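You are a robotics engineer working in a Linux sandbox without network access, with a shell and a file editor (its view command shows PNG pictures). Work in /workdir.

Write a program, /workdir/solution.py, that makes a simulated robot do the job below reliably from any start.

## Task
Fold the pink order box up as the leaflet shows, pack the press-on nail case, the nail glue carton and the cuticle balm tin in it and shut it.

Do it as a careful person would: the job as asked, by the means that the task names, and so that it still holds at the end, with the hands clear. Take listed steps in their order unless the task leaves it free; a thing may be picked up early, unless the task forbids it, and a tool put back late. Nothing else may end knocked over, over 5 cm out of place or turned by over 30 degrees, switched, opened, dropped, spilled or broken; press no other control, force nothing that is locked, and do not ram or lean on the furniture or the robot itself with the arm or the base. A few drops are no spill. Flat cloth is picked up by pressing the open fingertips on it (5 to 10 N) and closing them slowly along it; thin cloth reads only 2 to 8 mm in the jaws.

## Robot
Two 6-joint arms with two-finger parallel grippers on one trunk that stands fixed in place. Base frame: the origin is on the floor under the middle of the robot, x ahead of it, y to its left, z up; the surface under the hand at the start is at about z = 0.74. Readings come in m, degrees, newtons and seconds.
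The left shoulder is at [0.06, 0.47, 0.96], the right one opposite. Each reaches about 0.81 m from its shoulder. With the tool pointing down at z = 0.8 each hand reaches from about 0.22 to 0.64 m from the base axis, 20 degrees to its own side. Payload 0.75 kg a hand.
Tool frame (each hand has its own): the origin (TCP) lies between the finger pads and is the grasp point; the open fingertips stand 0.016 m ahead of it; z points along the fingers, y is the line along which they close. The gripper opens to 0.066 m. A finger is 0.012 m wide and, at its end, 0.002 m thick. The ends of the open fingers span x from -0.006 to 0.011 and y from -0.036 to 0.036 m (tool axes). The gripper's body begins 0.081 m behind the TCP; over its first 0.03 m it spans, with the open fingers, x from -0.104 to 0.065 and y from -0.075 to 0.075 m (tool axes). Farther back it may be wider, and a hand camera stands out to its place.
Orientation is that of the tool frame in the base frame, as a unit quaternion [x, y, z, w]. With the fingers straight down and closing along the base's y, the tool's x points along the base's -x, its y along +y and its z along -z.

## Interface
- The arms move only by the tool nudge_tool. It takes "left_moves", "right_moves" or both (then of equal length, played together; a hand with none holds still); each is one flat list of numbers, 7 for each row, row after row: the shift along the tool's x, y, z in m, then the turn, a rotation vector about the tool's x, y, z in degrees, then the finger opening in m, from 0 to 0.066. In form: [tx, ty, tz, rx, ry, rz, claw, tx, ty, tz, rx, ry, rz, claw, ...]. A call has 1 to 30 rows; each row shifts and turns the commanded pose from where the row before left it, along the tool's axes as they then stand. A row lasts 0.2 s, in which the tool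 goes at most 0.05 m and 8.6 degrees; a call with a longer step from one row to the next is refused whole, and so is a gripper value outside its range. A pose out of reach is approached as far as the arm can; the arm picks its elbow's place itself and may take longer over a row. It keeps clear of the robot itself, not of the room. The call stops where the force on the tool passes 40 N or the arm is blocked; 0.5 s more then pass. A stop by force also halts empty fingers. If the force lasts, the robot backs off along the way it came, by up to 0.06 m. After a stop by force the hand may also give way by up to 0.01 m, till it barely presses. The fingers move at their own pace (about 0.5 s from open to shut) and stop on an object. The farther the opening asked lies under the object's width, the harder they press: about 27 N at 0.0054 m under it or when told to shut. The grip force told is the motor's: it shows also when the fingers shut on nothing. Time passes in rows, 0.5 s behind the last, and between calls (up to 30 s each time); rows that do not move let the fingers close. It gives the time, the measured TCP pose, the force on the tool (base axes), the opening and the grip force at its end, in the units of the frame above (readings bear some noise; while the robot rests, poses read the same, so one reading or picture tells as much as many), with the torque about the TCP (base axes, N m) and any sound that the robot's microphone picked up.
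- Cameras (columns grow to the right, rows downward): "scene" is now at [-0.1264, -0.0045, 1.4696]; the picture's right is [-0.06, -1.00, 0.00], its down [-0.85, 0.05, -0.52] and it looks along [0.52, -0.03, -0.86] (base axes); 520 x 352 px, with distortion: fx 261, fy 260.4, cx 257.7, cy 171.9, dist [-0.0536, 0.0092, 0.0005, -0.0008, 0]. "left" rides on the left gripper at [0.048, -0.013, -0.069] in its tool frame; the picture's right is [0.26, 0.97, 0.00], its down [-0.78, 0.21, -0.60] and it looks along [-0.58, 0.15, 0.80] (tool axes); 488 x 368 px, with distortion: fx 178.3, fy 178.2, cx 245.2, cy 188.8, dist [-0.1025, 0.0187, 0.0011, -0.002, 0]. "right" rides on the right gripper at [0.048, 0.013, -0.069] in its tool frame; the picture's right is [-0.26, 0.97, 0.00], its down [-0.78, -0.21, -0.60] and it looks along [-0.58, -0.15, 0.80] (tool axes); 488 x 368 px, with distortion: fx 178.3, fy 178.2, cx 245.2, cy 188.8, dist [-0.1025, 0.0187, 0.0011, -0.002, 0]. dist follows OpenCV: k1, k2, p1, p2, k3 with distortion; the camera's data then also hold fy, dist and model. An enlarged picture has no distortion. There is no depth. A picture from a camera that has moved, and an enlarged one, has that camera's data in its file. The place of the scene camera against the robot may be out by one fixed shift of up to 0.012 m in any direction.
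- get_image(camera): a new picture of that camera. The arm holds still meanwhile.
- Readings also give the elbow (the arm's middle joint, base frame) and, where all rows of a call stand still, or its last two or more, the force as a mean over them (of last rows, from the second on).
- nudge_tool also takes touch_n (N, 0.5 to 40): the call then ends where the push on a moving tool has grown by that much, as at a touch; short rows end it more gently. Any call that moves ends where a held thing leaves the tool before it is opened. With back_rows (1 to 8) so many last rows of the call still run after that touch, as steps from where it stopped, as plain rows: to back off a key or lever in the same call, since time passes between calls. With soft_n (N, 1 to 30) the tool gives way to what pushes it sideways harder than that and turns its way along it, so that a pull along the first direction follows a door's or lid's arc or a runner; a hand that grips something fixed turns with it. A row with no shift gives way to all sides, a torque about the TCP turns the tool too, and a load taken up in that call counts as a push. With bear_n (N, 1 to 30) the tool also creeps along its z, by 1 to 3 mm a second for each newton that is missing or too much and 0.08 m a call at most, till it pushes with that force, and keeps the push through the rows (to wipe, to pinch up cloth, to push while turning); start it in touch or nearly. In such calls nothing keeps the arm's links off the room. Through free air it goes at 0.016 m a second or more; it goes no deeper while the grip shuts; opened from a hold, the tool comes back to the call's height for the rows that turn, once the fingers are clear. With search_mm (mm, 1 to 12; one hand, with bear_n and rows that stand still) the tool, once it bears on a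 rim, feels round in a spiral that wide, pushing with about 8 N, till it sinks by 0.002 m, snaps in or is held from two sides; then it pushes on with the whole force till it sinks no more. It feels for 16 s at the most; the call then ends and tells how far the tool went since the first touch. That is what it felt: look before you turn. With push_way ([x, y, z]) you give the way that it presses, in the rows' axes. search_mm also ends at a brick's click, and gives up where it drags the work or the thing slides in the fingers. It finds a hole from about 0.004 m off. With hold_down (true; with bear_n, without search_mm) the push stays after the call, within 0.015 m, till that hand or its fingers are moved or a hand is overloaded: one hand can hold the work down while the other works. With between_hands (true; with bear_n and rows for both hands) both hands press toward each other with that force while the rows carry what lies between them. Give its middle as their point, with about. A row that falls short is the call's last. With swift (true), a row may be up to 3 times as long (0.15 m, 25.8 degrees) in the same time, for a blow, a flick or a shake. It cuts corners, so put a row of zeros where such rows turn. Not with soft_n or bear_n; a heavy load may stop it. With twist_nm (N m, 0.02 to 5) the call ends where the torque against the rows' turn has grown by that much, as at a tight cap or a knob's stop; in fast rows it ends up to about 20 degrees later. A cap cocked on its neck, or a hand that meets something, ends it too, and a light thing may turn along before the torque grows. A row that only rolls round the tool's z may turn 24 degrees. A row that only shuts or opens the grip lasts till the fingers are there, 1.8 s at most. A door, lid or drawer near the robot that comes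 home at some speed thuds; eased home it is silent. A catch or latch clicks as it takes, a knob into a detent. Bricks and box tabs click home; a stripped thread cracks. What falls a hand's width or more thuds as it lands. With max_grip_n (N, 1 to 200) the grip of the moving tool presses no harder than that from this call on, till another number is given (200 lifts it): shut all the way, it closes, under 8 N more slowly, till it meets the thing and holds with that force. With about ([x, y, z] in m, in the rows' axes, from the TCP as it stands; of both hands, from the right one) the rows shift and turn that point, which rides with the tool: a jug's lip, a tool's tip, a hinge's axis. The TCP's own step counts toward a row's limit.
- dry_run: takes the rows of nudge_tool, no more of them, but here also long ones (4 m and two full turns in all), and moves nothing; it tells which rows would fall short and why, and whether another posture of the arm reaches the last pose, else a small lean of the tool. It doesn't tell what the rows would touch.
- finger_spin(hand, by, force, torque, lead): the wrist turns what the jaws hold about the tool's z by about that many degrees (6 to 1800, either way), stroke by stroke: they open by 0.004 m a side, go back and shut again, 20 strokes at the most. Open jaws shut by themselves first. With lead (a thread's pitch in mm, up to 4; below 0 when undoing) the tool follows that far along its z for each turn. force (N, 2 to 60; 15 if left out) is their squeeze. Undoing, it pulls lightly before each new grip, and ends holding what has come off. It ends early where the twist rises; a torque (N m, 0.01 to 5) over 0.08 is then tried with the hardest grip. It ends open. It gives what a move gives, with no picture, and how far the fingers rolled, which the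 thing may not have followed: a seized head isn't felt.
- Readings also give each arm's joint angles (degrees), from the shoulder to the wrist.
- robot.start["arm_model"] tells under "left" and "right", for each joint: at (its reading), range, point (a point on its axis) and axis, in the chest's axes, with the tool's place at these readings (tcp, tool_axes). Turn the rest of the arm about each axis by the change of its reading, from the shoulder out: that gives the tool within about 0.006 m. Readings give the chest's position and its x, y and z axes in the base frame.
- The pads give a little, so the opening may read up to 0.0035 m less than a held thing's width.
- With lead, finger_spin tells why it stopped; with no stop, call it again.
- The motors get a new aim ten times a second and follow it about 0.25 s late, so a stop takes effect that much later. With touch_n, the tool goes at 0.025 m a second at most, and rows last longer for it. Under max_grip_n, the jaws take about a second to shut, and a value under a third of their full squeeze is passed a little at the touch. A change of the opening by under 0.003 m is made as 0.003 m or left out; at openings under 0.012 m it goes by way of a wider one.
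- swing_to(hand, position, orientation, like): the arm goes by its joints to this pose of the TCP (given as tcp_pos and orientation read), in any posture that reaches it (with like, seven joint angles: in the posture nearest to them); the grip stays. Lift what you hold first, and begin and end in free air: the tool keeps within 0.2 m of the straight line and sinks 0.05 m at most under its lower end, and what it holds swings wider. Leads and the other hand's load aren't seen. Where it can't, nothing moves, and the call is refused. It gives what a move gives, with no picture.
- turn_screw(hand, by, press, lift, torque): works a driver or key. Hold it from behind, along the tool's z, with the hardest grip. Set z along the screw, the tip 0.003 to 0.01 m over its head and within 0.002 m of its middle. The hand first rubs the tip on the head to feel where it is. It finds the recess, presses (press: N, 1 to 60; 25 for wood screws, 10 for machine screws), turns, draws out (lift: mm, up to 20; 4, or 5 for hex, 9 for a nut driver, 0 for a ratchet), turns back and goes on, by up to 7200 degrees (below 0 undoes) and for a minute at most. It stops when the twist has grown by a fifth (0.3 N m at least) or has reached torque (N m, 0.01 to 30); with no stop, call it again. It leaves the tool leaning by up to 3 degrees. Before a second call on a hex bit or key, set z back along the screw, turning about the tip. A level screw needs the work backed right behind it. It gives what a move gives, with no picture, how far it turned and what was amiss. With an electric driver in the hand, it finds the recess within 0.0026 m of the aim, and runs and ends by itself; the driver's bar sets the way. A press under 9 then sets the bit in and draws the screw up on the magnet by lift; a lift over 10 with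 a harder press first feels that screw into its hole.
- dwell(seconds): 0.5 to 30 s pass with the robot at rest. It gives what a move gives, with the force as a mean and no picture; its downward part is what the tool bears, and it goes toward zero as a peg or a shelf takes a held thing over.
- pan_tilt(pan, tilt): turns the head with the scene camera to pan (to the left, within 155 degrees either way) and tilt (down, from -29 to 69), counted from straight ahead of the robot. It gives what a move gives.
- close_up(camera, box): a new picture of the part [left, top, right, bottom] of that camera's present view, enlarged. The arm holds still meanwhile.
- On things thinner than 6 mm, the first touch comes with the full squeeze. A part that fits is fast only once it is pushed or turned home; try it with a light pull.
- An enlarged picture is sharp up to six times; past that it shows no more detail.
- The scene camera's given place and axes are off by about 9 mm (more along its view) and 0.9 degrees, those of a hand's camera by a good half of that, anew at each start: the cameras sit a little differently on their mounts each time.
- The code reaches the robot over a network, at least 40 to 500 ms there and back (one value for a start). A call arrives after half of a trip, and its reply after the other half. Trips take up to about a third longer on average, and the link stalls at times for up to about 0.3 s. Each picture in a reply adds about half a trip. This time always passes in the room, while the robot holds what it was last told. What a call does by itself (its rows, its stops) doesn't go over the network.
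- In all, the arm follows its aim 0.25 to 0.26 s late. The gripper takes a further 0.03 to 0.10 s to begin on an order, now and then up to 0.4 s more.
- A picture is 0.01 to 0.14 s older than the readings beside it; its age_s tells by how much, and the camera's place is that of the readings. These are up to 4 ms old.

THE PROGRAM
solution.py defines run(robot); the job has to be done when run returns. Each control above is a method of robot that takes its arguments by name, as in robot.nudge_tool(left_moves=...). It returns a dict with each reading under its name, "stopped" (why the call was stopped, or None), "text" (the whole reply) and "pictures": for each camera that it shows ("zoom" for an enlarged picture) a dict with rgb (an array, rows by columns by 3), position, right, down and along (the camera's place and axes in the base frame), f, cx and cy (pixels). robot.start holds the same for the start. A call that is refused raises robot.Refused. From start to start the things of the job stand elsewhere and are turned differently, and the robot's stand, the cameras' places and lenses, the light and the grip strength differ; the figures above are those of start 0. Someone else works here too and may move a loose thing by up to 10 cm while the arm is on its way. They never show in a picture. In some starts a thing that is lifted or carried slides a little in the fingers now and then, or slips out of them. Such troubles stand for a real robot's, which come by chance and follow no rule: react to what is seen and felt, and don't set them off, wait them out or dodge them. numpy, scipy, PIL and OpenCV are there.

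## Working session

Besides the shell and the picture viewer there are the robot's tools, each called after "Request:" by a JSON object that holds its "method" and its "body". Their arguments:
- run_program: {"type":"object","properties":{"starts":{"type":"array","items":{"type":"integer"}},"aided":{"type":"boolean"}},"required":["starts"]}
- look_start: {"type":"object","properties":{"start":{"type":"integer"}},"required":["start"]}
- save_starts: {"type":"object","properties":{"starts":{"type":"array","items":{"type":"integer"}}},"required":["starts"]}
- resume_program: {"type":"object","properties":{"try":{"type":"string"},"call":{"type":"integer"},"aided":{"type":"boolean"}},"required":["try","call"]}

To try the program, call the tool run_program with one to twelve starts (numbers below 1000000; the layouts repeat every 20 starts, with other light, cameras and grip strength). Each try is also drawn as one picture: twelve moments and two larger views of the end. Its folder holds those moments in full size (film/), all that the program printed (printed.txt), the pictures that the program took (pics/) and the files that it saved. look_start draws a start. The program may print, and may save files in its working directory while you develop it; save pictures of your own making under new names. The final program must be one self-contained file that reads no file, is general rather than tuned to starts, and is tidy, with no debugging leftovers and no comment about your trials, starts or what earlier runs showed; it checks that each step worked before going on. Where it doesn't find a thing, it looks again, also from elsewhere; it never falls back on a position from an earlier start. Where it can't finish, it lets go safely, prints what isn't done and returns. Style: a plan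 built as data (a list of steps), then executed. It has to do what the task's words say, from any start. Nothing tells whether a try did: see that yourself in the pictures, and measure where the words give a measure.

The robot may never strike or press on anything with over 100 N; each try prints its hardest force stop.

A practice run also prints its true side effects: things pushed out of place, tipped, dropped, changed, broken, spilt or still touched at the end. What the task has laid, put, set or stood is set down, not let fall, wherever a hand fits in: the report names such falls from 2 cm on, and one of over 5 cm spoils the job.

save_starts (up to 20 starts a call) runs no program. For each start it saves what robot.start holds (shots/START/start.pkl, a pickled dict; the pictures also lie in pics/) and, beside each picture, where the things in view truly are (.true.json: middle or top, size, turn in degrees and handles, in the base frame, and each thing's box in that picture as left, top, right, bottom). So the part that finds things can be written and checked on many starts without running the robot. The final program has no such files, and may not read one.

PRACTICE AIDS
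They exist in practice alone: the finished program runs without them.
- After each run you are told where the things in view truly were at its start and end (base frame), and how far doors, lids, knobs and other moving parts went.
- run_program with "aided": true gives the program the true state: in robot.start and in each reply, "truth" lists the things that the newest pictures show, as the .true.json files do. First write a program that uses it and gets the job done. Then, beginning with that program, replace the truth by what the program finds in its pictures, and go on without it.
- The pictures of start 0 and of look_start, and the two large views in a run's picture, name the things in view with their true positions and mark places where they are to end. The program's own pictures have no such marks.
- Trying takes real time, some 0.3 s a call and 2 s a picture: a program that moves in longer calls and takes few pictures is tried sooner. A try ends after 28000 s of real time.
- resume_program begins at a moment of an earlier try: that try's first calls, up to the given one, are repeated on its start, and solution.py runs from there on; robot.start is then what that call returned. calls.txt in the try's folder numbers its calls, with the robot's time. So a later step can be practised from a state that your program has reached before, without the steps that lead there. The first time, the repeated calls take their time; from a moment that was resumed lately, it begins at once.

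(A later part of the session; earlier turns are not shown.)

```bash
cd /workdir && cat dev/debug.py
```

```text
# ---- development aids
import pickle, base64, zlib
DEBUG = True
np.set_printoptions(precision=2, suppress=True, linewidth=170)
class Spy:
    def __init__(self, robot, n=0):
        self._r, self.n, self.start, self.Refused, self.truth = robot, n, robot.start, robot.Refused, {}; self.said = {}
    def __getattr__(self, name):
        f = getattr(self._r, name)
        def call(**kw):
            r = f(**kw); self.n += 1
            for t in r.get('truth', []) if r.get('pictures') else []: self.truth[t['name']] = dict(t, n=self.n)
            extra = [l for l in r['text'].split('\n') if not l.startswith(('left_', 'right_', 'chest', 'head', 'time_s', 'taken', 'stops so far', 'hardest press')) and 'joints allow' not in l]
            if extra and name not in ('close_up', 'get_image'): print('   #', self.n, extra)
            return r
        return call
    def told(self):
        out = []
        for k, t in self.truth.items():
            if t['n'] != self.n: continue
            if k == 'pink order box':
                v = f"box {t['centre']} {t['yaw']} tilt {t['tilt']}"
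                if v != self.said.get(k): out.append(v); self.said[k] = v
            elif 'now' in t and abs(t['now'] - self.said.get(k, 0)) > 0.5: out.append(f"{k[15:]} {t['now']}"); self.said[k] = t['now']
        return '; '.join(out)
def checkpoint(job, label):
    robot = job.rig.robot; job.rig.robot = None; reply = job.rig.reply; job.rig.reply = None
    open(f'ck_{robot.n}.pkl', 'wb').write(pickle.dumps(flat(job)))
    job.rig.robot = robot; job.rig.reply = reply
    print('CHECKPOINT', label, 'call', robot.n)
def flat(o):
    if type(o).__module__ not in ('builtins', 'numpy') and hasattr(o, '__dict__'): return ('@', type(o).__name__, flat(o.__dict__))
    if isinstance(o, dict): return {k: flat(v) for k, v in o.items()}
    if isinstance(o, list): return [flat(v) for v in o]
    return o
def unflat(o):
    if isinstance(o, tuple) and len(o) == 3 and isinstance(o[0], str) and o[0] == '@':
        x = object.__new__(globals()[o[1]]); x.__dict__.update(unflat(o[2])); return x
    if isinstance(o, dict): return {k: unflat(v) for k, v in o.items()}
    if isinstance(o, list): return [unflat(v) for v in o]
    return o
def restore(robot):
    job = unflat(pickle.loads(zlib.decompress(base64.b64decode(SAVED))))
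    job.rig.robot = Spy(robot, SAVED_CALL); job.rig.reply = robot.start
    for a in job.rig.arms.values():
        if not hasattr(a, 'push'): a.push = np.zeros(3)
        if not hasattr(a, 'tip'): a.tip = np.array([4.0, 0, 15])
        if a.sag[2] < 0: a.sag = JOINT_SAG.copy()
    return job
def tipoff(side, o): return np.array([4, side * (o / 2 + 0.6), 15.5])
class X:
    def __init__(s, job): s.job = job; s.rig = job.rig; s.side = {'left': 0, 'right': 0}; s.R = {}
    def T(s, h, P, R=None, side=None, o=None):
        a = s.rig.arms[h]; o = a.opening if o is None else o
        R = s.R[h] = (inverse(s.job.box) @ a.target)[:3, :3] if R is None else R
        if side == 'low': side = -1 if R[2, 1] > 0 else 1
        if side is not None: s.side[h] = side
        return s.job.box @ pose(np.array(P, float) - R @ tipoff(s.side[h], o), R)
    def tell(s, h, P=None):
        a = s.rig.arms[h]; M = inverse(s.job.box) @ a.tool; B = s.job.box[:3, :3]
        print(h[0], '' if P is None else np.round(P, 1), 'is', carry(M, tipoff(s.side[h], a.gap)).round(1), 'rot', (B.T @ turn_of(a.tool[:3, :3] @ a.target[:3, :3].T)).round(1), 'F', (B.T @ a.force).round(1), 'gap %.1f' % a.gap)
    def hop(s, h, P, R=None, side=None, o=None):
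        s.job.hop(h, s.T(h, P, R, side, o), o); s.tell(h, P)
    def go(s, h, P, R=None, side=None, o=None, speed=60, settle=0, quiet=0, F=None, **kw):
        if F is not None: kw['push'] = s.job.box[:3, :3] @ np.array(F, float)
        s.rig.move(h, [s.T(h, P, R, side, o)], o, speed=speed, **kw)
        if settle: s.rig.settle(h)
        if not quiet: s.tell(h, P)
    def see(s, cam='scene', pts=None):
        if cam == 'scene': p = s.job.zoom_on(carry(s.job.box, pts if pts is not None else [(x, y, z) for x in (-130, 130) for y in (-130, 130) for z in (0, 50)]))
        else: p = s.job.hand_picture(cam)
        print('   SEE', s.rig.robot.n, cam, s.rig.robot.told()); return p

def jac(a, q):
    T = a.fk(q); J = []
    for e in np.eye(6):
        D = a.fk(q + 0.01 * e); J.append(np.r_[(D[:3, 3] - T[:3, 3]) / 1000, np.radians(turn_of(D[:3, :3] @ T[:3, :3].T))] / np.radians(0.01))
    return np.array(J).T
def torques(a): return jac(a, a.q).T @ np.r_[a.force, a.moment]
TRUE_PTS = {'front': ('front wall', (0, -66.6), (0, -90.1)), 'top': ('wall top', (0, -113.6), (0, -117.1)), 'inner': ('inner wall', (0, -120.4), (0, -143.6)),
            'back': ('back wall', (0, 66.6), (0, 90.2)), 'lid': ('lid', (0, 113.7), (0, 175.2)), 'flap': ('lid flap', (0, 236.5), (0, 255.7))}
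for _h, _s in (('left', -1), ('right', 1)):
    TRUE_PTS.update({_h + ' side': (_h + ' side', (_s * 81.5, 0), (_s * 105.1, 0)), _h + ' front ear': (_h + ' front ear', (_s * 105.8, -63.2), (_s * 105, -92.5)),
                     _h + ' back ear': (_h + ' back ear', (_s * 105.8, 63.2), (_s * 105, 89.8)), _h + ' wing': (_h + ' lid wing', (_s * 77, 175.3), None)})
def true_state(truth, n=None, angles=None):
    """place (truth frame) and angles from the newest truth"""
    angles = dict(angles or {}); P, W = [], []
    for k, (nm, piv, cen) in TRUE_PTS.items():
        t = truth.get('pink order box ' + nm)
        if t and (n is None or t['n'] == n): angles[k] = t['now']
    poses = panel_poses(angles)
    for k, (nm, piv, cen) in TRUE_PTS.items():
        t = truth.get('pink order box ' + nm)
        if t and (n is None or t['n'] == n):
            P.append(carry(poses[k], [*piv, 1.5])); W.append(t['pivot'])
            if cen: P.append(carry(poses[k], [*cen, 1.5])); W.append(t['centre'])
    if len(P) < 4: return None, angles
    P, W = np.array(P)[:, :2], np.array(W)[:, :2] * 1000
    p, w = P - P.mean(0), W - W.mean(0)
    yaw = np.degrees(np.arctan2(np.sum(p[:, 0] * w[:, 1] - p[:, 1] * w[:, 0]), np.sum(p * w)))
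    return np.r_[W.mean(0) - rot_z(yaw)[:2, :2] @ P.mean(0), yaw], angles
def sync(job):
    r = job.rig.robot; place, job.angles = true_state(r.truth, r.n, job.angles)
    if place is None: return
    if not hasattr(job, 'D'): job.D = job.box @ inverse(on_table(*place)); print('D', job.place - place)
    B = job.D @ on_table(*place); new = np.r_[B[:2, 3], np.degrees(np.arctan2(B[1, 0], B[0, 0]))]
    new[2] = job.place[2] + wrap(new[2] - job.place[2])
    print('   moved', carry(inverse(job.box), B[:3, 3])[:2].round(1), round(new[2] - job.place[2], 1), 'now', new.round(1)); job.place = new
def AT(job, P, R, side, o):
    return job.box @ pose(np.array(P, float) - R @ lowtip(R, side, o), R)
def lowtip(R, side, o): return np.array([4 - np.clip(R[2, 0] * 100, -5, 5), side * (o / 2 + 0.6), 15.5])
def best_spin(job, h, poses):
    """poses: list of (P, R at spin variant 0 [tool +y from A to B], o); returns flip"""
    a = job.rig.arms[h]; sc = []
    for flip in (0, 1):
        Ts = [AT(job, P, R @ rot_z(180 * flip), 1 if flip else -1, o) for P, R, o in poses]
        sc.append((min(a.slack(a.joints_for(T)) for T in Ts), min(plate_gap(carry(T, hand_points(p[2]))) for T, p in zip(Ts, poses)), min(carry(T, GRIPPER_BODY)[:, 2].min() for T in Ts) - TABLE_Z))
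    return int(np.argmax([min(s[0], s[1], s[2] - 20) for s in sc]))
def jaws(heading, roll=0.0, pitch=0.0):
    """tool +y (A to B) along heading, fingers down; roll lifts B"""
    return rot_z(heading) @ rot_y(-roll) @ rot_x(pitch) @ np.array([[0, 1, 0], [1, 0, 0], [0, 0, -1.0]])
class Op:
    def __init__(s, job, h, poses, flip=None):
        s.job, s.h, s.a, s.rig = job, h, job.rig.arms[h], job.rig
        f = best_spin(job, h, poses); s.flip = f if flip is None else flip; s.side = 1 if s.flip else -1
    def T(s, P, R, o): return AT(s.job, P, R @ rot_z(180 * s.flip), s.side, o)
    def tell(s, tag=''):
        a = s.a; M = inverse(s.job.box) @ a.tool; B = s.job.box[:3, :3]
        s.at = carry(M, lowtip(M, s.side, a.gap))
        if tag: print(' ', tag, s.at.round(1), 'err', (B.T @ (a.tool[:3, 3] - a.target[:3, 3])).round(1), 'F', (B.T @ a.force).round(0), 'gap %.1f' % a.gap)
    def hop(s, P, R, o): s.job.hop(s.h, s.T(P, R, o), o); s.rig.settle(s.h); s.tell()
    def go(s, poses, F=None, speed=60, tag='', settle=0, **kw):
        """poses (P, R, o[, told opening])"""
        a = s.a; track = []; goal, push, op = a.goal, a.push, a.opening
        for k, p in enumerate(poses):
            f = p[3] if len(p) > 3 and np.ndim(p[3]) else F; told = p[-1] if np.ndim(p[-1]) == 0 else p[2]
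            t = s.rig.track(s.h, [s.T(*p[:3])], None, speed, push=None if f is None else s.job.box[:3, :3] @ np.array(f, float))
            track += [(q, a.opening + (told - a.opening) * (j + 1) / len(t), f) for j, (q, _, f) in enumerate(t)]
            a.goal, a.opening, a.push = track[-1]
        a.goal, a.push, a.opening = goal, push, op
        a.tip = tipoff(s.side, poses[0][2])
        ok = s.rig.play({s.h: track}, **kw)
        if settle: s.rig.settle(s.h)
        s.tell(tag); return ok
def look(job, cam='scene', update=True):
    X(job).see(cam, [(x, y, z) for x in (-130, 130) for y in (-130, 260) for z in (0, 150)])
    if update: sync(job)
def drag_flat(job, h, at, heading, places, force=12):
    a = job.rig.arms[h]; R = jaws(heading); P = np.r_[at, 3.0] - 33 * R[:, 1]
    op = Op(job, h, [(P, R, 66)]); op.hop(P + [0, 0, 60], R, 66); op.go([(P + [0, 0, 8], R, 66)], settle=1)
    op.go([(P, R, 66)], F=[0, 0, -force], speed=30, tag='down')
    local = inverse(job.box) @ a.target
    job.rig.move(h, [on_table(*p) @ local for p in places], speed=60, rest=1); job.place = np.array(places[-1], float); op.tell('dragged')
    op.go([(P, R, 66)], F=[0, 0, 0]); op.go([(P + [0, 0, 60], R, 66)])
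def pick(job, h, maker, pitches=(0, 8, -8, 15, -15, 22, -22)):
    a = job.rig.arms[h]; best = None
    for pitch in pitches:
        for flip in (0, 1):
            poses = maker(pitch); Ts = [AT(job, P, R @ rot_z(180 * flip), 1 if flip else -1, o) for P, R, o in poses]
            qs = np.array([a.joints_for(T) for T in Ts])
            sc = (min(a.slack(q) for q in qs), min(plate_gap(carry(T, hand_points(p[2]))) for T, p in zip(Ts, poses)) - 10, min(carry(T, GRIPPER_BODY)[:, 2].min() for T in Ts) - TABLE_Z - 15)
            v = min(*sc, 8) - abs(pitch) * 0.2 - 1e-3 * np.abs(qs[:, 5]).max()
            if best is None or v > best[0]: best = (v, pitch, flip, sc)
    print('   pick', best[1:3], np.round(best[3])); return best[1:3]
def radial(job, h, P):
    d = carry(job.box, P) - job.rig.arms[h].shoulder; return np.degrees(np.arctan2(d[1], d[0])) - job.place[2]
def hold(job, h, at, tilt, force=18, daz=0, spin=0):
    x = X(job); P = np.r_[at, 3.0]; R = aim(radial(job, h, P) + daz, tilt, spin); a = job.rig.arms[h]; a.tip = np.array([4.0, 0, 15])
    job.hop(h, AT(job, P + [0, 0, 70], R, 0, 0), 0.0); job.rig.move(h, [AT(job, P + [0, 0, 8], R, 0, 0)]); job.rig.settle(h)
    job.rig.move(h, [AT(job, P, R, 0, 0)], speed=30, push=[0, 0, -force], rest=1); x.tell(h)
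def unhold(job, h, up=70):
    a = job.rig.arms[h]; T = a.target
    job.rig.move(h, [T], push=[0, 0, 0]); job.rig.move(h, [pose([0, 0, up]) @ T])

UP = np.array([0, 0, 1.0])
def cs(a): return np.cos(np.radians(a)), np.sin(np.radians(a))
def away(job, h): job.hop(h, PARK[h], 66.); job.rig.anchor(h)
def carry_box(job, h, sx, places):
    heading = 90 - 90 * sx; lean = 90 - job.angles['left side' if sx < 0 else 'right side']
    mid = np.array([sx * (81.5 + 22 * np.tan(np.radians(lean))), 0, 23.0]); P = lambda o: mid - jaws(heading, -lean)[:, 1] * (o / 2 + 0.6)
    pitch, flip = pick(job, h, lambda p: [(P(36), jaws(heading, -lean, p), 36)]); R = jaws(heading, -lean, pitch)
    op = Op(job, h, [(P(36), R, 36)], flip); op.hop(P(36) + 60 * UP, R, 36); op.go([(P(36), R, 36)])
    job.rig.grip(h, 0, max_grip_n=200); op.tell('pinch')
    local = pose([0, 0, 3]) @ inverse(job.box) @ op.a.target
    job.rig.move(h, [on_table(*p) @ local for p in [job.place] + places], speed=60, rest=1); job.place = np.array(places[-1], float); job.rig.settle(h)
    job.rig.grip(h, 36); op.go([(P(36) + 60 * UP, R, 36)])
def peek(job, h):
    look(job, h, False); job.angles = true_state(job.rig.robot.truth, job.rig.robot.n, job.angles)[1]
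def lift_and_sweep(job, h, name, at, heading, L, k, top, wait, tilt=10, pitches=(0, 8, -8, 15, -15, 22, -22), preload=9):
    u = rot_z(heading)[:, 0]; C = np.r_[at, 1.5]; r = L - 10
    rad = lambda th: u * cs(th)[0] + UP * cs(th)[1]; tan = lambda th: rad(th + 90)
    pitch, flip = pick(job, h, lambda p: [(P, jaws(heading + 180, t, p), o) for P, t, o in ((C + (L + 8) * u, 2.4, 66), (C + r * UP, tilt, 40), (C + r * rad(top), tilt, 36))], pitches)
    J = lambda t: jaws(heading + 180, t, pitch); R = J(2.4); out = C + (L + 5.6) * u - 1.3 * UP
    op = Op(job, h, [(out, R, 66)], flip); op.hop(out + 60 * UP, R, 66)
    for attempt in range(4):
        op.go([(out + 8 * UP, R, 66)], settle=1)
        op.go([(out, R, 66)], F=-6 * UP, speed=30, rest=1, tag='down'); dz = (op.at - out)[2] * UP
        if job.angles[name] > 4: break
        op.go([(out - 5 * u + dz, R, 58, -preload * u - 2 * UP)], speed=30, rest=3, tag='edge', max_grip_n=200)
        op.go([(C + dz + (L + 0.6) * rad(th) - 1.2 * tan(th), R, 58, -preload * rad(th / 2) + min(th, 14 + 0.4 * (th - 14)) * k / L * tan(th)) for th in (2, 4, 7, 10, 14, 18, 22, 26, 30, 34)], rest=1, tag='lifted'); peek(job, h)
        op.go([(C + dz + (L + 0.6) * rad(th), R, 58, -3 * rad(th)) for th in (26, 18)] + [(C + dz + (L + 6) * rad(15), R, 66, 0 * UP)]); peek(job, h)
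    def way(th):
        t = np.interp(th, [20, 70], [2.4, tilt]); psi = min(t + 5.7, 90 - th); edge = C + L * rad(th) - 2 * tan(th); d = min(10, (edge[2] - 1.5) / max(cs(psi)[0], 0.1))
        return edge - d * rad(90 - psi) + dz, J(t), float(np.interp(th, [45, 90], [58, 36]))
    force = lambda th: (8 + 0.4 * th) * k / np.interp(th, [60, 85], [L, r]) * tan(th) - np.interp(th, [30, 60], [7, 0]) * rad(th)
    th0 = job.angles[name]
    op.go([(*way(th0), -7 * u)], rest=2, tag='under', speed=30)
    op.go([(*way(th), force(th)) for th in np.linspace(th0 + 4, top, 26)], rest=2, tag='swept'); peek(job, h)
    if wait: job.rig.read(job.rig.robot.dwell(seconds=wait)); op.tell('held'); peek(job, h)
    op.go([(*way(th)[:2], 36, 0 * UP) for th in np.arange(top - 10, 0.6 * top - 25, -10)]); op.go([(op.at + 10 * u + 60 * UP, J(tilt), 36)]); peek(job, h)
def fold_ear(job, h, sx, sy, top=160, wait=10, pitches=(0, 8, -8, 15, -15, 22, -22), z=24):
    heading = 90 - 90 * sx; r = 36; C = np.array([sx * 81.5, sy * 63.2, z]); x, y = np.array([sx, 0, 0.]), np.array([0, sy, 0.])
    def way(th, R):
        c, s = cs(th); along, normal = c * y - s * x, s * y + c * x
        depth = (47 - z) / -R[2, 2]; pts = np.array([(4 + a * (5 + 0.31 * d), -(b * (1.4 + 0.31 * d) + 0.1 * d - 0.6), -d) for a in (-1, 1) for b in (0, 1) for d in (0, depth)]) - lowtip(R, -1, 0) * [1, 0, 0]
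< truncated lines 217-372 >
... c.lift(hand, p); peek(job, h); print('felt', felt.at - c.at)
        felt.sweep(hand, p, job.angles[name], top, wait)
    except Trouble as e: print(e); peek(job, h); unhold(job, h)
    unhold(job, g); away(job, h); away(job, g); look(job)
def lid_state(e): return {'back': e / 1.87, 'lid': e * 0.72 / 1.87, 'flap': e * 0.15 / 1.87}
def lid_way(e, x, pitch, overlap, P=0., roll=2.4):
    M = panel_poses(lid_state(e))['flap']; edge = carry(M, [x, 275.5, 0.3]); along = lambda a: np.array([0, cos(a), sin(a)])
    chord = edge - [x, 66.6, 1.5]; L = np.linalg.norm(chord); chord /= L; b = e / 1.87
    lean = min(roll + 5.7, 90 - e)
    return edge - overlap * along(90 - lean), jaws(-90, roll, pitch), 62., -P * chord + 9 * min(b, 8.4 + 0.4 * b) / L * np.cross([1, 0, 0], chord)
def raise_lid(job, h, x=0., top=142):
    g = 'left' if h == 'right' else 'right'
    p, f, W = choose_work(job, h, lambda p: [lid_way(e, x, p, 0 if e < 60 else 24)[:3] for e in np.linspace(0, top, 8)])
    hold_at(job, g, choose_hold(job, g, W, [(x, y) for x in (-40, 0, 40) for y in (-30, -15, 0)], [lid_state(e) for e in np.arange(90, top + 6, 5)])[0])
    hand = Hand(job, h, f, g); R = jaws(-90, 2.4, p); out = np.array([x, 282, 0.2])
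    hand.hop((out + 60 * UP, R, 66.)); hand.go([(out + 8 * UP, R, 66.)], settle=True); hand.go([(out, R, 66., -5 * UP)], speed=30, rest=1)
    dz = (hand.tip - out)[2] * UP; P = 4.
    w = lid_way(0, x, p, 0, P); hand.go([(w[0] + dz, w[1], w[2], w[3] - 2 * UP)], speed=30, rest=3); print('edge', hand.tip - w[0], job.rig.reply[h + '_grasp_force'])
    def run(es, speed=50):
        ws = [lid_way(e, x, p, np.interp(e, [56, 82], [0, 24]), np.interp(e, [50, 85], [P, 0])) for e in es]
        hand.go([(w[0] + dz, *w[1:]) for w in ws], speed=speed); print(es[-1], 'err', (hand.tip - ws[-1][0] - dz).round(1), 'grip', job.rig.reply[h + '_grasp_force']); peek(job, h)
    run([1, 2, 4, 8, 12, 16, 20], 30); run(np.arange(24, 57, 4.)); run(np.arange(59, 84, 3.)); run(np.linspace(88, top, 12))
    job.rig.dwell(10); look(job, 'scene', False)
    hand.go([lid_way(e, x, p, 24)[:3] for e in np.linspace(top - 8, 65, 10)], speed=90)
    w = lid_way(65, x, p, 24); hand.go([(w[0] + [0, 5, 70], *w[1:3])], speed=120); look(job)
def wing_pose(angles, sx, phi, flip, up=0, tilt=27, r=31, y=206):
    name = ('left' if sx < 0 else 'right') + ' wing'
    zt = -np.array([sx * sin(tilt), cos(tilt), 0]); yt = np.array([0, 0, 1 - 2. * flip]); R = np.stack([np.cross(yt, zt), yt, zt], 1)
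    return panel_poses(dict(angles, **{name: phi}))[name] @ pose(np.array([sx * (77 + r), y, 1.5]) - R @ [4, 0, 15 + up], R)
def twist_wing(job, h, sx, top=152, wait=30, flip=None, e=85):
    name = ('left' if sx < 0 else 'right') + ' wing'; p0 = job.angles[name]; rest = dict(job.angles); mid = dict(rest)
    more = e - rest['back'] - rest['lid']; mid['back'] += more / 2; mid['lid'] += more / 2
    at = lambda p, f, up=0, A=mid: wing_pose(A, sx, p, f, up)
    sc = [score(job, h, [at(p, f) for p in np.linspace(p0, top, 8)], 20) for f in (0, 1)]; print(name, np.round(sc))
    f = int(np.argmax([min(s[0], s[1], 15) for s in sc])) if flip is None else flip
    job.rig.arms[h].tip = np.array([4., 0, 15])
    job.hop(h, job.box @ wing_pose(rest, sx, p0, f, 90, 5), 30.); run_poses(job, h, [(wing_pose(rest, sx, p0, f, 25, 15), 30), (at(p0, f, 0, rest), 30)], settle=1); peek(job, h)
    job.rig.grip(h, 0, max_grip_n=200); print('gap', job.rig.arms[h].gap)
    for a, b in ((p0, 90), (95, 130), (135, top)):
        run_poses(job, h, [(at(p, f), 0) for p in np.linspace(a, b, int((b - a) / 5) + 2)], tag=str(b), rest=1); look(job, 'scene', False)
    job.rig.dwell(wait); peek(job, h)
    run_poses(job, h, [(at(p, f), 0) for p in np.linspace(top - 5, 90, 12)] + [(at(90, f, 0, rest), 0)]); job.rig.grip(h, 20); run_poses(job, h, [(wing_pose(rest, sx, 90, f, 25, 20), 20), (wing_pose(rest, sx, 90, f, 100, 5), 20)])
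    look(job)
def lid_way2(rest, e, x, pitch, P=1.5):
    folded = rest['flap'] > 45; rest = dict(rest, flap=rest['flap'] * (not folded))
    e0 = rest['back'] + rest['lid'] + rest['flap']; t = np.clip((e - e0) / 70, 0, 1); nat = lid_state(e); nat0 = lid_state(e0)
    A = {k: nat[k] + (1 - t) * (rest[k] - nat0[k]) for k in nat}
    edge = carry(panel_poses(A)['lid'], [x, 238.6, 0.]) if folded else carry(panel_poses(A)['flap'], [x, 275.5, 0.3]); along = lambda a: np.array([0, cos(a), sin(a)])
    if folded: e -= A['flap']
    chord = edge - [x, 66.6, 1.5]; L = np.linalg.norm(chord); chord /= L; b = max(0, A['back'])
    roll = np.interp(e, [15, 70], [26, 2.4]); lean = min(roll + 5.7, 90 - e); overlap = min(24, (edge[2] - 2.5) / cos(lean)) if e < 60 else 24
    return edge - overlap * along(90 - lean), jaws(-90, roll, pitch), 62., -P * chord * (e < 80) + 9 * min(b, 8.4 + 0.4 * b) / L * np.cross([1, 0, 0], chord)
def sweep_lid(job, h, x=0., top=142):
    g = 'left' if h == 'right' else 'right'; rest = dict(job.angles); e0 = rest['back'] + rest['lid'] + rest['flap'] * (rest['flap'] < 45)
    p, f, W = choose_work(job, h, lambda p: [lid_way2(rest, e, x, p)[:3] for e in np.linspace(e0, top, 8)])
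    hand = Hand(job, h, f, g); w = lid_way2(rest, e0, x, p)
    hand.hop((w[0] + [0, 30, 60], *w[1:3])); hand.go([(w[0] + [0, 14, 2], *w[1:3])], settle=True); hand.go([w], speed=30, rest=1)
    def run(es, speed=60):
        ws = [lid_way2(rest, e, x, p) for e in es]
        hand.go(ws, speed=speed); print(es[-1], 'err', (hand.tip - ws[-1][0]).round(1), 'grip', job.rig.reply[h + '_grasp_force']); peek(job, h)
    run(np.arange(e0 + 2, 40, 4.)); run(np.arange(42, 84, 4.)); run(np.linspace(88, top, 12))
    job.rig.dwell(30); look(job, 'scene', False)
    hand.go([lid_way2(rest, e, x, p)[:3] for e in np.linspace(top - 8, 45, 10)], speed=90)
    w = lid_way2(rest, 45, x, p); hand.go([(w[0] + [0, 25, 0], *w[1:3]), (w[0] + [0, 25, 90], *w[1:3])], speed=120); look(job)
def flap_way(rest, t, x, pitch, top=100., r=28.):
    A = {'back': rest['back'] * (1 - t), 'lid': rest['lid'] * (1 - t), 'flap': rest['flap'] + (top - rest['flap']) * t}
    M = panel_poses(A)['flap']; e = sum(A.values()); T = 2.5 * min(A['flap'], 8.4 + 0.4 * A['flap'])
    return carry(M, [x, 236.5 + r, 0.]), jaws(-90, 90 - e - 4 * min(1, 3 * t), pitch), 0., M[:3, 2] * 0.5 * T / r * t - 2 * t * UP
def fold_flap(job, h, x=0., top=165, wait=20):
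    g = 'left' if h == 'right' else 'right'; rest = dict(job.angles); c = Crease((x, 236.5), 90, 38.4, 2.5)
    p, f, W = choose_work(job, h, lambda p: [flap_way(rest, t, x, p)[:3] for t in np.linspace(0, 1, 6)] + [c.behind(p, a)[:3] for a in (100, top)])
    hand = Hand(job, h, f, g); P, R, _, _ = flap_way(rest, 0, x, p); d = -R[:, 2]; P = P - R[:, 1] * 15
    hand.hop((P + 60 * d, R, 30.)); hand.go([(P, R, 30.)], settle=True); job.rig.grip(h, 0, max_grip_n=200); print('gap', hand.arm.gap)
    def run(ws, tag, speed=60):
        hand.go(ws, speed=speed, rest=1); print(tag, 'err', (hand.tip - ws[-1][0]).round(1), 'grip', job.rig.reply[h + '_grasp_force'], hand.arm.gap); look(job, 'scene', False)
    run([flap_way(rest, t, x, p) for t in np.linspace(0.05, 0.5, 8)], 'half'); run([flap_way(rest, t, x, p) for t in np.linspace(0.55, 1, 8)], 'flat')
    a, b = flap_way(rest, 1, x, p), c.behind(p, 100); b = (*b[:3], b[3] - 1 * UP)
    run([(a[0] + (b[0] - a[0]) * t, jaws(-90, -14 + 24 * t, p), 3 + 33 * t, a[3] + (b[3] - a[3]) * min(1, 3 * t)) for t in np.linspace(0.1, 1, 10)], 'open')
    run([c.behind(p, th) for th in np.linspace(105, 135, 6)], '135', 40); run([c.behind(p, th) for th in np.linspace(140, top, 6)], 'top', 40)
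    job.rig.dwell(wait)
    run([c.behind(p, th)[:3] for th in np.arange(top - 10, 90, -10)], 'back')
    w = c.behind(p, 90); hand.go([(w[0] + [0, 8, 25], w[1], 50.), (w[0] + [0, 8, 100], w[1], 50.)], speed=100); look(job)


def shut_way(e, x, pitch, overlap=23.):
    b = np.interp(e, [0, 110, 130, 150, 180], [0, 70, 82, 88, 89]); M = panel_poses({'back': b, 'lid': e - b})['lid']; roll = np.interp(e, [40, 90, 130, 170], [36, 10, 10, 22])
    lean = min(roll - 22, 90 - e); P = carry(M, [x, 238., -1.5]) - overlap * np.array([0, sin(lean), cos(lean)]) + [0, 1.5, 0]; T = 9 * (8.4 + 0.4 * b) * np.interp(e, [45, 120], [0, 1])
    return P, jaws(-90, roll, pitch), 0., M[:3, 2] * T / 280
def top_hold(job, h, work, states):
    a = job.rig.arms[h]; V = [(x, az, t, sp) for x in (-25, 0, 25) for t in (25, 32, 38, 45) for az in range(30, 151, 15) for sp in range(0, 360, 15)]
    Ts = np.array([pose(np.r_[x, -63., 49.] - R @ lowtip(R, 0, 0), R) for x, az, t, sp in V for R in [aim(az, t, sp)]])
    W = job.box @ Ts; slack = a.slack(a.joints_for(W))
    other = shut_hand_gap(Ts, np.vstack([carry(T, hand_points(o, 30)) for T, o in work]))
    pts = np.vstack([raised_points(dict(job.angles, **s)) for s in states]); walls = shut_hand_gap(Ts, pts[(pts[:, 1] > -57.5) & (pts[:, 2] > 52)])
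    plate = plate_gap(carry(W, hand_points(0))); across = np.abs(Ts[:, 1, 0]) / np.hypot(Ts[:, 0, 0], Ts[:, 1, 0])
    m = np.stack([2 * slack, other - 5, walls * 1.5, plate - 5], 1); v = np.minimum(m.min(1), 15) + 0.05 * np.minimum(m, 40).sum(1) - 0.1 * np.array([x[2] for x in V]) - 99 * (across < 0.7)
    k = v.argmax(); print('   top hold', V[k], 'slack,other,walls,plate', np.array([slack[k], other[k], walls[k], plate[k]]).round()); return Ts[k]
def shut_plan(job, h, x):
    g = 'left' if h == 'right' else 'right'; e0 = job.angles['back'] + job.angles['lid']
    p, f, W = choose_work(job, h, lambda p: [shut_way(e, x, p)[:3] for e in np.linspace(e0, 180, 10)])
    return p, f, top_hold(job, g, W, [{'back': b, 'lid': e - b} for e in np.arange(120, 181, 4) for b in [np.interp(e, [0, 130, 150, 163, 180], [0, 70, 77, 81, 89])]])
def shut(job, h, x=0.):
    g = 'left' if h == 'right' else 'right'; e0 = job.angles['back'] + job.angles['lid']; p, f, H = shut_plan(job, h, x)
    a = job.rig.arms[g]; job.rig.move(g, [a.target], push=[0, 0, 0]); job.rig.move(g, [pose([0, 0, 110]) @ a.target])
    hold_at(job, g, H, 10); look(job)
    hand = Hand(job, h, f, g); w = shut_way(e0, x, p); hand.hop((w[0] + [0, 30, 70], *w[1:3])); hand.go([(w[0] + [0, 20, 0], *w[1:3])], settle=True)
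    def run(es, speed=60):
        ws = [shut_way(e, x, p) for e in es]
        hand.go(ws, speed=speed, rest=1); print(es[-1], 'err', (hand.tip - ws[-1][0]).round(1)); look(job, 'scene', False)
    run(np.arange(e0, 96, 5.)); run(np.arange(100, 126, 5.))
    run(np.arange(128, 141, 3.)); run(np.arange(143, 158, 3.)); checkpoint(job, 'above')
    ws = [shut_way(e, x, p) for e in (158, 160, 163, 167, 170)]
    hand.go([(w[0] + [0, d, 0], *w[1:]) for w, d in zip(ws, (5, 11, 16, 19, 19))], speed=60, rest=1); look(job, 'scene', False)
    assert job.rig.robot.truth['pink order box lid']['now'] > 76; run(np.arange(172, 181, 2.)); checkpoint(job, 'down')
    w = shut_way(180, x, p)
    for F in (8, 14, 20):
        hand.go([(*w[:3], -F * UP)], rest=3); print(F, (hand.tip - w[0]).round(1)); look(job, 'scene', False)
    hand.go([w[:3]]); hand.go([shut_way(e, x, p)[:3] for e in (175, 170, 165, 160)], rest=2); look(job)
def bend_way(rest, t, x, pitch, top, low):
    e0 = rest['back'] + rest['lid']; k = 1 + (low / e0 - 1) * t
    A = {'back': rest['back'] * k, 'lid': rest['lid'] * k, 'flap': rest['flap'] + (top - rest['flap']) * t}
    M = panel_poses(A)['flap']; e = sum(A.values())
    return carry(M, [x, 236.5 + 22, 0.]), jaws(-90, 90 - e - 4 * min(1, 3 * t), pitch), 0.
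def bend_flap(job, h, x=0., top=105, low=30):
    rest = dict(job.angles); way = lambda t, p: bend_way(rest, t, x, p, top, low)
    p, f, W = choose_work(job, h, lambda p: [way(t, p) for t in np.linspace(0, 1, 6)])
    hand = Hand(job, h, f, None); P, R, _ = way(0, p); d = -R[:, 2]; P = P - R[:, 1] * 15
    hand.hop((P + 60 * d, R, 30.)); hand.go([(P, R, 30.)], settle=True); job.rig.grip(h, 0, max_grip_n=200); print('gap', hand.arm.gap)
    hand.go([way(t, p) for t in np.linspace(0.05, 1, 16)], rest=1); look(job, 'scene', False); job.rig.dwell(3)
    w = bend_way(rest, 1, x, p, 0.6 * (top - 14) + 3, 75); hand.go([w]); look(job, 'scene', False)
    P, R, _ = w; hand.go([(P - R[:, 1] * 15, R, 30.)], speed=30, rest=2); hand.go([(P - R[:, 1] * 15 - 45 * R[:, 2], R, 30.)]); look(job)
def back_for(e): return np.interp(e, [0, 110, 130, 150, 180], [0, 68, 80, 87, 88])
def over_way(e, x, pitch, s=34.):
    b = back_for(e); M = panel_poses({'back': b, 'lid': e - b})['lid']; roll = np.interp(e, [40, 70, 120, 145], [14, 2.4, 2.4, 10]); lean = min(roll + 5.7, 90 - e)
    return carry(M, [x, 237., -0.5]) - s * np.array([0, sin(lean), cos(lean)]), jaws(-90, roll, pitch), 66., M[:3, 2] * np.interp(e, [60, 140], [0, 1.])
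def tuck_way(e, f, x, pitch, s=34., r=25.):
    b = back_for(e); M = panel_poses({'back': b, 'lid': e - b, 'flap': f}); B = carry(M['lid'], [x, 237 - s, -0.5]); A = carry(M['flap'], [x, 236.5 + r, -0.5])
    d = A - B; return B, jaws(-90, np.degrees(np.arctan2(d[2], -d[1])), pitch), np.linalg.norm(d) - 1.2, M['lid'][:3, 2] * 1.
def tuck_plan(job, x, p):
    e0 = job.angles['back'] + job.angles['lid']; f0 = job.angles['flap']
    one = [over_way(e, x, p) for e in np.linspace(e0, 150, 16)]
    two = [tuck_way(e, f, x, p) for e, f in zip(np.linspace(151, 158, 8), np.linspace(f0 - 8, 108, 8))]
    three = [tuck_way(e, 108, x, p) for e in (160, 162, 164, 166)]
    four = [(tuck_way(e, 108, x, p)[0], jaws(-90, roll, p), o, -F * UP) for e, roll, o, F in ((167, -20, 40, 1), (168, -10, 48, 1), (170, 0, 52, 1), (173, 6, 52, 2), (176, 8, 52, 2), (180, 8, 52, 3))]
    return one, two, three, four
def tuck(job, h, x=0., hold=True):
    g = 'left' if h == 'right' else 'right'
    p, f, W = choose_work(job, h, lambda p: [w[:3] for part in tuck_plan(job, x, p) for w in part[::2]])
    one, two, three, four = tuck_plan(job, x, p)
    a = job.rig.arms[g]; job.rig.move(g, [a.target], push=[0, 0, 0]); job.rig.move(g, [pose([0, 0, 110]) @ a.target])
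    if hold: hold_at(job, g, top_hold(job, g, W[:6], [{'back': 80, 'lid': 50}]), 8)
    else: away(job, g)
    hand = Hand(job, h, f, None); w = one[0]; hand.hop((w[0] + [0, 20, 90], *w[1:3])); hand.go([(w[0] + [0, 14, 0], *w[1:3])], settle=True)
    def run(ws, tag, speed=50):
        hand.go(ws, speed=speed, rest=2); print(tag, 'err', (hand.tip - ws[-1][0]).round(1), 'gap', hand.arm.gap, job.rig.reply[h + '_grasp_force']); look(job, 'scene', False)
    run(one[:6], 'a'); run(one[6:11], 'b')
    if hold: job.rig.move(g, [a.target], push=[0, 0, 0]); job.rig.move(g, [a.target @ pose([0, 0, -60])]); away(job, g)
    run(one[11:], 'c'); checkpoint(job, 'over')
    run(two[:4], 'd', 25); run(two[4:], 'e', 25); run(three, 'f', 25)
    T = job.rig.robot.truth; assert T['pink order box lid flap']['now'] > 88
    run(four[:3], 'g', 25); run(four[3:], 'h', 25); w = four[-1]
    run([(*w[:3], -8 * UP)], 'press'); hand.go([w[:3]]); run([(w[0] + 40 * UP, *w[1:3])], 'off'); job.rig.dwell(60); look(job)
```

```bash
cd /workdir && cat dev/vision.py build.py
```

```text
# ---------------------------------------------------------------- the blank

CARD = 3.0
SIDE_X, WALL_Y, EAR_Y, WALL = 81.5, 66.6, 63.2, 47.1


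def _panels():
    """name: (parent, point on the crease, crease axis, outline, which outline edges are cut), all lying flat."""
    def both(half):
        return half + [(-x, y) for x, y in half[::-1]]

    panels = {
        "base": (None, (0, 0), (1, 0), both([(81.5, -66.6), (81.5, 66.6)]), "----"),
        "front": ("base", (0, -66.6), (-1, 0), both([(81.5, -113.6), (81.5, -66.6)]), "c-c-"),
        "top": ("front", (0, -113.6), (-1, 0), both([(78.6, -120.4), (78.6, -113.6)]), "c-c-"),
        "inner": ("top", (0, -120.4), (-1, 0),
                  both([(27, -163.8), (29, -166.9), (60, -166.9), (62, -163.8), (76.1, -163.8), (78.6, -120.4)]), "ccccc-cccccc"),
        "back": ("base", (0, 66.6), (1, 0), both([(81.5, 66.6), (81.5, 113.7)]), "c-c-"),
        "lid": ("back", (0, 113.7), (1, 0), both([(77, 113.7), (77, 236.5)]), "----"),
        "flap": ("lid", (0, 236.5), (1, 0), both([(71.2, 236.5), (60.8, 274.9)]), "ccc-")}
    for hand, s in (("left", -1), ("right", 1)):
        for name, parent, at, axis, outline, cuts in (
                ("side", "base", (81.5, 0), (0, -s), [(81.5, -63.2), (128.7, -63.2), (128.7, 63.2), (81.5, 63.2)], "-c--"),
                ("front ear", hand + " side", (0, -63.2), (-1, 0),
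                 [(83.2, -121.8), (117, -121.8), (126.8, -101), (126.8, -63.2), (83.2, -63.2)], "ccc-c"),
                ("back ear", hand + " side", (0, 63.2), (1, 0),
                 [(83.2, 63.2), (126.6, 63.2), (126.6, 98), (117, 116.5), (83.2, 116.5)], "-cccc"),
                ("wing", "lid", (77, 0), (0, -s),
                 [(77, 119), (87, 122.5), (97, 131.6), (108, 148), (115.6, 163), (115.6, 215.2), (77, 229.3)], "cccccc-")):
            panels[f"{hand} {name}"] = (parent, (s * at[0], at[1]), axis, [(s * x, y) for x, y in outline], cuts)
    return panels


PANELS = _panels()
CREASES = [name for name in PANELS if name != "base"]


def panel_poses(angles):
    """For each panel the motion that takes it from the flat blank to where it is."""
    poses = {"base": np.eye(4)}
    for name in CREASES:
        parent, at, axis = PANELS[name][:3]
        R = rot_vec(np.array([*axis, 0.0]) * angles.get(name, 0.0))
        at = np.array([*at, CARD / 2])
        poses[name] = poses[parent] @ pose(at - R @ at, R)
    return poses


def edge_samples(name, step, kinds="c"):
    """Points along a panel's edges, with the outward normal of each."""
    outline, cuts = np.array(PANELS[name][3], float), PANELS[name][4]
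    points, normals = [], []
    for a, b, cut in zip(outline, np.roll(outline, -1, 0), cuts):
        length = np.linalg.norm(b - a)
        if cut not in kinds or length < 8:
            continue
        along = (b - a) / length
        normal = np.array([along[1], -along[0]])
        normal *= np.sign(normal @ (a - outline.mean(0)))
        count = max(1, int((length - 4) / step))
        for u in (np.arange(count) + 0.5) / count:
            points.append([*(a + along * (2 + u * (length - 4))), CARD])
            normals.append([*normal, 0])
    return np.array(points).reshape(-1, 3), np.array(normals).reshape(-1, 3)


def in_blank(points):
    found = np.zeros(len(points), bool)
    for panel in PANELS.values():
        outline = np.array(panel[3], np.float32)
        found |= [cv2.pointPolygonTest(outline, (float(x), float(y)), False) >= 0 for x, y in points[:, :2]]
    return found


def _flat_outline():
    points, normals = (np.vstack(part) for part in zip(*(edge_samples(name, 6) for name in PANELS)))
    free = ~(in_blank(points + 4 * normals) | in_blank(points + 9 * normals))
    return points[free], normals[free]


FLAT_POINTS, FLAT_NORMALS = _flat_outline()


def on_table(x, y, yaw):
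    return pose([x, y, TABLE_Z], rot_z(yaw))


# ---------------------------------------------------------------- pictures

class Picture:
    """One picture with its lens. Camera poses have x to the right, y down and z along the view."""

    def __init__(self, data):
        self.rgb = np.asarray(data["rgb"])
        self.focal = np.array([data["f"], data.get("fy", data["f"])], float)
        self.centre = np.array([data["cx"], data["cy"]], float)
        self.dist = np.array(data.get("dist", np.zeros(5)), float)
        axes = np.stack([data["right"], data["down"], data["along"]], 1)
        self.given = pose(np.array(data["position"]) * 1000, Rotation.from_matrix(axes).as_matrix())
        self.camera = self.given

    @property
    def grey(self):
        return self.rgb.astype(np.float32).mean(2)

    @property
    def magenta(self):
        return self.rgb.astype(np.float32) @ np.array([1, -2, 1], np.float32)

    def project(self, points, camera=None):
        """Pixels of the points, and which of them lie in the picture."""
        d = carry(inverse(self.camera if camera is None else camera), points)
        x, y = np.moveaxis(d[..., :2] / np.maximum(d[..., 2:], 0.1), -1, 0)
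        k1, k2, p1, p2, _ = self.dist
        r2 = x * x + y * y
        gain = 1 + k1 * np.minimum(r2, 4) + k2 * np.minimum(r2, 4) ** 2
        uv = np.stack([x * gain + 2 * p1 * x * y + p2 * (r2 + 2 * x * x), y * gain + p1 * (r2 + 2 * y * y) + 2 * p2 * x * y], -1)
        uv = uv * self.focal + self.centre
        size = np.array(self.rgb.shape[1::-1])
        return uv, (d[..., 2] > 10) & (r2 < 4) & np.all((uv > 3) & (uv < size - 4), -1)

    def top_view(self, xs, ys, z, frame=np.eye(4)):
        """The level plane at height z of the frame, as an array [x, y]; black where it is not in the picture."""
        X, Y = np.meshgrid(xs, ys, indexing="ij")
        uv, seen = self.project(carry(frame, np.stack([X, Y, np.full(X.shape, float(z))], -1)))
        uv = np.clip(uv, -9, 9999).astype(np.float32)
        return cv2.remap(self.rgb, uv[..., 0], uv[..., 1], cv2.INTER_LINEAR).astype(np.float32) * seen[..., None]

    def profiles(self, layers, points, along, outward, reach):
        """Cuts through the layers across the picture of each edge point, at half-pixel steps."""
        uv, seen = self.project(points)
        t = self.project(points + 0.5 * along)[0] - uv
        t /= np.linalg.norm(t, axis=1)[:, None] + 1e-9
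        n = np.stack([t[:, 1], -t[:, 0]], 1)
        n *= np.where(np.sum((self.project(points + 0.5 * outward)[0] - uv) * n, 1) < 0, -1, 1)[:, None]
        steps = np.arange(-reach - 4, reach + 4.01, 0.5)
        grid = uv[:, None, None] + steps[:, None, None] * n[:, None, None] + np.array([-1.5, 0, 1.5])[:, None] * t[:, None, None]
        cuts = [map_coordinates(layer, [grid[..., 1], grid[..., 0]], order=1, mode="nearest").mean(2) for layer in layers]
        return uv, n, seen, cuts


def shifted(cuts, by):
    return cuts[:, 8 + by:cuts.shape[1] - 8 + by]


def drop(cuts):
    return shifted(cuts, -2) - shifted(cuts, 2) + 0.5 * (shifted(cuts, -1) - shifted(cuts, 1))


def best_step(score, allowed):
    """Offset in pixels and height of the highest allowed peak of each row."""
    peak = np.zeros_like(allowed)
    peak[:, 1:-1] = (score[:, 1:-1] >= score[:, :-2]) & (score[:, 1:-1] >= score[:, 2:])
    height = np.where(peak & allowed, score, 0)
    rows, k = np.arange(len(score)), np.clip(height.argmax(1), 1, score.shape[1] - 2)
    a, b, c = score[rows, k - 1], score[rows, k], score[rows, k + 1]
    fine = np.clip(0.5 * (a - c) / np.minimum(a - 2 * b + c, -1e-3), -1, 1)
    return (k + fine - (score.shape[1] - 1) / 2) / 2, height.max(1)


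def pink_edges(picture, points, outward, reach):
    """Where pink ends against something that is not the robot, near each point of a flat outline."""
    uv, n, seen, (m, v) = picture.profiles((picture.magenta, picture.grey), points, np.cross(outward, [0, 0, 1]), outward, reach)
    inside = shifted(m, -6)
    allowed = (shifted(v, 8) > 0.35 * shifted(v, -8)) & (inside > 0.1 * shifted(v, -6)) & (inside > 15) & (shifted(m, 6) < 0.45 * inside)
    offset, height = best_step(drop(m), allowed)
    return seen & (height > 12), uv + offset[:, None] * n, n


def pink_mask(view):
    grey = view.mean(2)
    return (view @ np.array([1, -2, 1], np.float32) > np.minimum(0.18 * grey, 22)) & (grey > 60) & (view[..., 0] > view[..., 2])


def find_flat_blank(picture, near=None):
    """Rough place of the flat blank and the share of it that was seen, by trying its outline at every turn."""
    step, half = 4.0, 76
    if near is None:
        xs, ys, yaws = np.arange(-200, 1100, step), np.arange(-950, 950, step), np.arange(-180, 180, 3.0)
    else:
        around = np.arange(-half - 14, half + 15) * step
        xs, ys, yaws = near[0] + around, near[1] + around, near[2] + np.arange(-8, 9, 2.0)
    view = picture.top_view(xs, ys, TABLE_Z + CARD)
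    votes = np.where(pink_mask(view), 1, np.where(view.mean(2) > 70, -1, 0)).astype(np.float32)
    place, share = near, 0.0
    for yaw in yaws:
        shape = np.zeros((2 * half + 1,) * 2, np.uint8)
        for panel in PANELS.values():
            corners = np.array(panel[3]) @ rot_z(yaw)[:2, :2].T / step + half
            cv2.fillPoly(shape, [np.round(corners[:, ::-1] * 16).astype(np.int32)], 1, shift=4)
        rim = cv2.dilate(shape, np.ones((9, 9), np.uint8)) - shape
        score = cv2.matchTemplate(votes, shape.astype(np.float32) - rim, cv2.TM_CCORR)
        i, j = np.unravel_index(score.argmax(), score.shape)
        if score[i, j] / shape.sum() > share:
            place, share = np.array([xs[i + half], ys[j + half], yaw]), score[i, j] / shape.sum()
    return place, share


# ---------------------------------------------------------------- calibration

FINGER = np.array([[-0.9, -0.15, 15.5], [9.0, -0.15, 15.5], [-0.9, 1.3, 15.5], [9.0, 1.3, 15.5],
                   [-11.9, 2.9, -15], [15.3, 2.9, -15], [-11.9, 14.05, -15], [15.3, 14.05, -15]])


def finger_edges(picture, mount, gap, reach):
    """The outline of both fingertips in a hand's picture: tool points, where they are seen and the normals there."""
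    points, along, outward = [], [], []
    for side in (-1, 1):
        corners = (FINGER + [0, gap / 2, 0]) * [1, side, 1]
        d = carry(inverse(mount), corners)
        hull = list(cv2.convexHull((1000 * d[:, :2] / d[:, 2:]).astype(np.float32), returnPoints=False).ravel())
        for a, b in zip(hull, hull[1:] + hull[:1]):
            if (a, b).count(5) or min(a, b) >= 4 or abs(a - b) == 2:
                continue
            for u in np.linspace(0.15, 0.85, 8 if max(a, b) >= 4 else 3):
                points.append(corners[a] + u * (corners[b] - corners[a]))
                along.append((corners[b] - corners[a]) / 30)
                outward.append((points[-1] - corners.mean(0)) / 10)
    points, camera = np.array(points), picture.camera
    picture.camera = mount
    uv, n, seen, (v,) = picture.profiles((picture.grey,), points, np.array(along), np.array(outward), reach)
    picture.camera = camera
    offset, height = best_step(-drop(v), (shifted(v, -6) < 0.6 * shifted(v, 6)) & (shifted(v, 6) > 60))
    found = seen & (height > 30)
    return points[found], (uv + offset[:, None] * n)[found], n[found]


def robust_fit(residuals, start, scale):
    return least_squares(residuals, start, loss="soft_l1" if scale > 1 else "cauchy", f_scale=scale, max_nfev=25, x_scale="jac").x


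def place_camera(picture, place, reaches=(14, 10, 6, 3, 2)):
    """Refine a picture's camera pose against the flat blank; returns the edges that agree with it."""
    blank = on_table(*place)
    picture.camera = blank @ inverse(on_table(*find_flat_blank(picture, place)[0])) @ picture.camera
    points, outward = carry(blank, FLAT_POINTS), FLAT_NORMALS @ blank[:3, :3].T
    first, x = picture.camera, np.zeros(6)
    for reach in reaches:
        found, seen_at, n = pink_edges(picture, points, outward, reach)

        def misses(x):
            return np.sum((picture.project(points[found], nudged(first, x))[0] - seen_at[found]) * n[found], 1)

        x = robust_fit(lambda x: np.r_[misses(x), x / [10, 10, 10, 3, 3, 3]], x, max(0.4, reach / 8))
        picture.camera = nudged(first, x)
    keep = np.abs(misses(x)) < 1
    return FLAT_POINTS[found][keep], seen_at[found][keep], n[found][keep]


def calibrate(arms, place, scene_views, hand_views):
    """Fit the blank's place, the joint offsets and all camera mounts to the views of the flat blank.

    scene_views holds (picture, edges), hand_views (hand, joints, picture, edges, finger edges).
    Returns the blank's place, the scene camera's correction and the median miss of each hand view in pixels."""
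    spread = np.r_[[30, 30, 5], [7, 7, 12, 0.6, 0.6, 0.6], np.tile([1, 0.7, 0.7, 2.5, 1.5, 3, 6, 6, 8, 0.35, 0.35, 0.35], 2)]
    part = {"left": slice(9, 21), "right": slice(21, 33)}

    def across(picture, camera, points, seen_at, n):
        return np.sum((picture.project(points, camera)[0] - seen_at) * n, 1)

    def misses(x):
        blank = on_table(*(place + x[:3]))
        out = [across(picture, nudged(picture.given, x[3:9]), carry(blank, edges[0]), *edges[1:]) for picture, edges in scene_views]
        for k, (name, q, picture, edges, fingers) in enumerate(hand_views):
            own = x[part[name]]
            mount = nudged(CAMERA_MOUNT[name], own[6:])
            camera = arms[name].fk(q + own[:6] + x[33 + 6 * k:39 + 6 * k]) @ mount
            out.append(np.r_[across(picture, camera, carry(blank, edges[0]), *edges[1:]), across(picture, mount, *fingers)])
        return out

    spread = np.r_[spread, np.tile([0.06, 0.1, 0.1, 0.15, 0.15, 0.15], len(hand_views))]
    x = np.zeros(len(spread))
    for scale in (6, 3, 1, 0.5, 0.5):
        r = np.concatenate(misses(x))
        J = np.stack([(np.concatenate(misses(x + 0.01 * e)) - r) / 0.01 for e in np.eye(len(x))], 1)
        weight = 1 / (1 + (r / scale) ** 2) if scale < 6 else np.ones(len(r))
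        x -= np.linalg.solve(J.T @ (J * weight[:, None]) + np.diag(spread ** -2.0), J.T @ (r * weight) + x / spread ** 2)
    for name, arm in arms.items():
        arm.offset, arm.mount = x[part[name]][:6], nudged(CAMERA_MOUNT[name], x[part[name]][6:])
    return place + x[:3], x[3:9], x[33:].reshape(-1, 6), [np.median(np.abs(r)) for r in misses(x)]
"""build.py exp.py [run_dir call] : glue dev files + experiment (+ saved state) into solution.py"""
import sys,base64,zlib,os
parts=[f for f in ('dev/core.py','dev/vision.py','dev/space.py','dev/job.py','dev/moves.py') if os.path.exists(f)]
s='\n\n'.join(open(f).read() for f in parts)+open('dev/debug.py').read()
if len(sys.argv)>2:
    s+=f"SAVED_CALL={sys.argv[3]}\nSAVED='"+base64.b64encode(zlib.compress(open(f'runs/{sys.argv[2]}/ck_{sys.argv[3]}.pkl','rb').read())).decode()+"'\n"
open('solution.py','w').write(s+open(sys.argv[1]).read())
```

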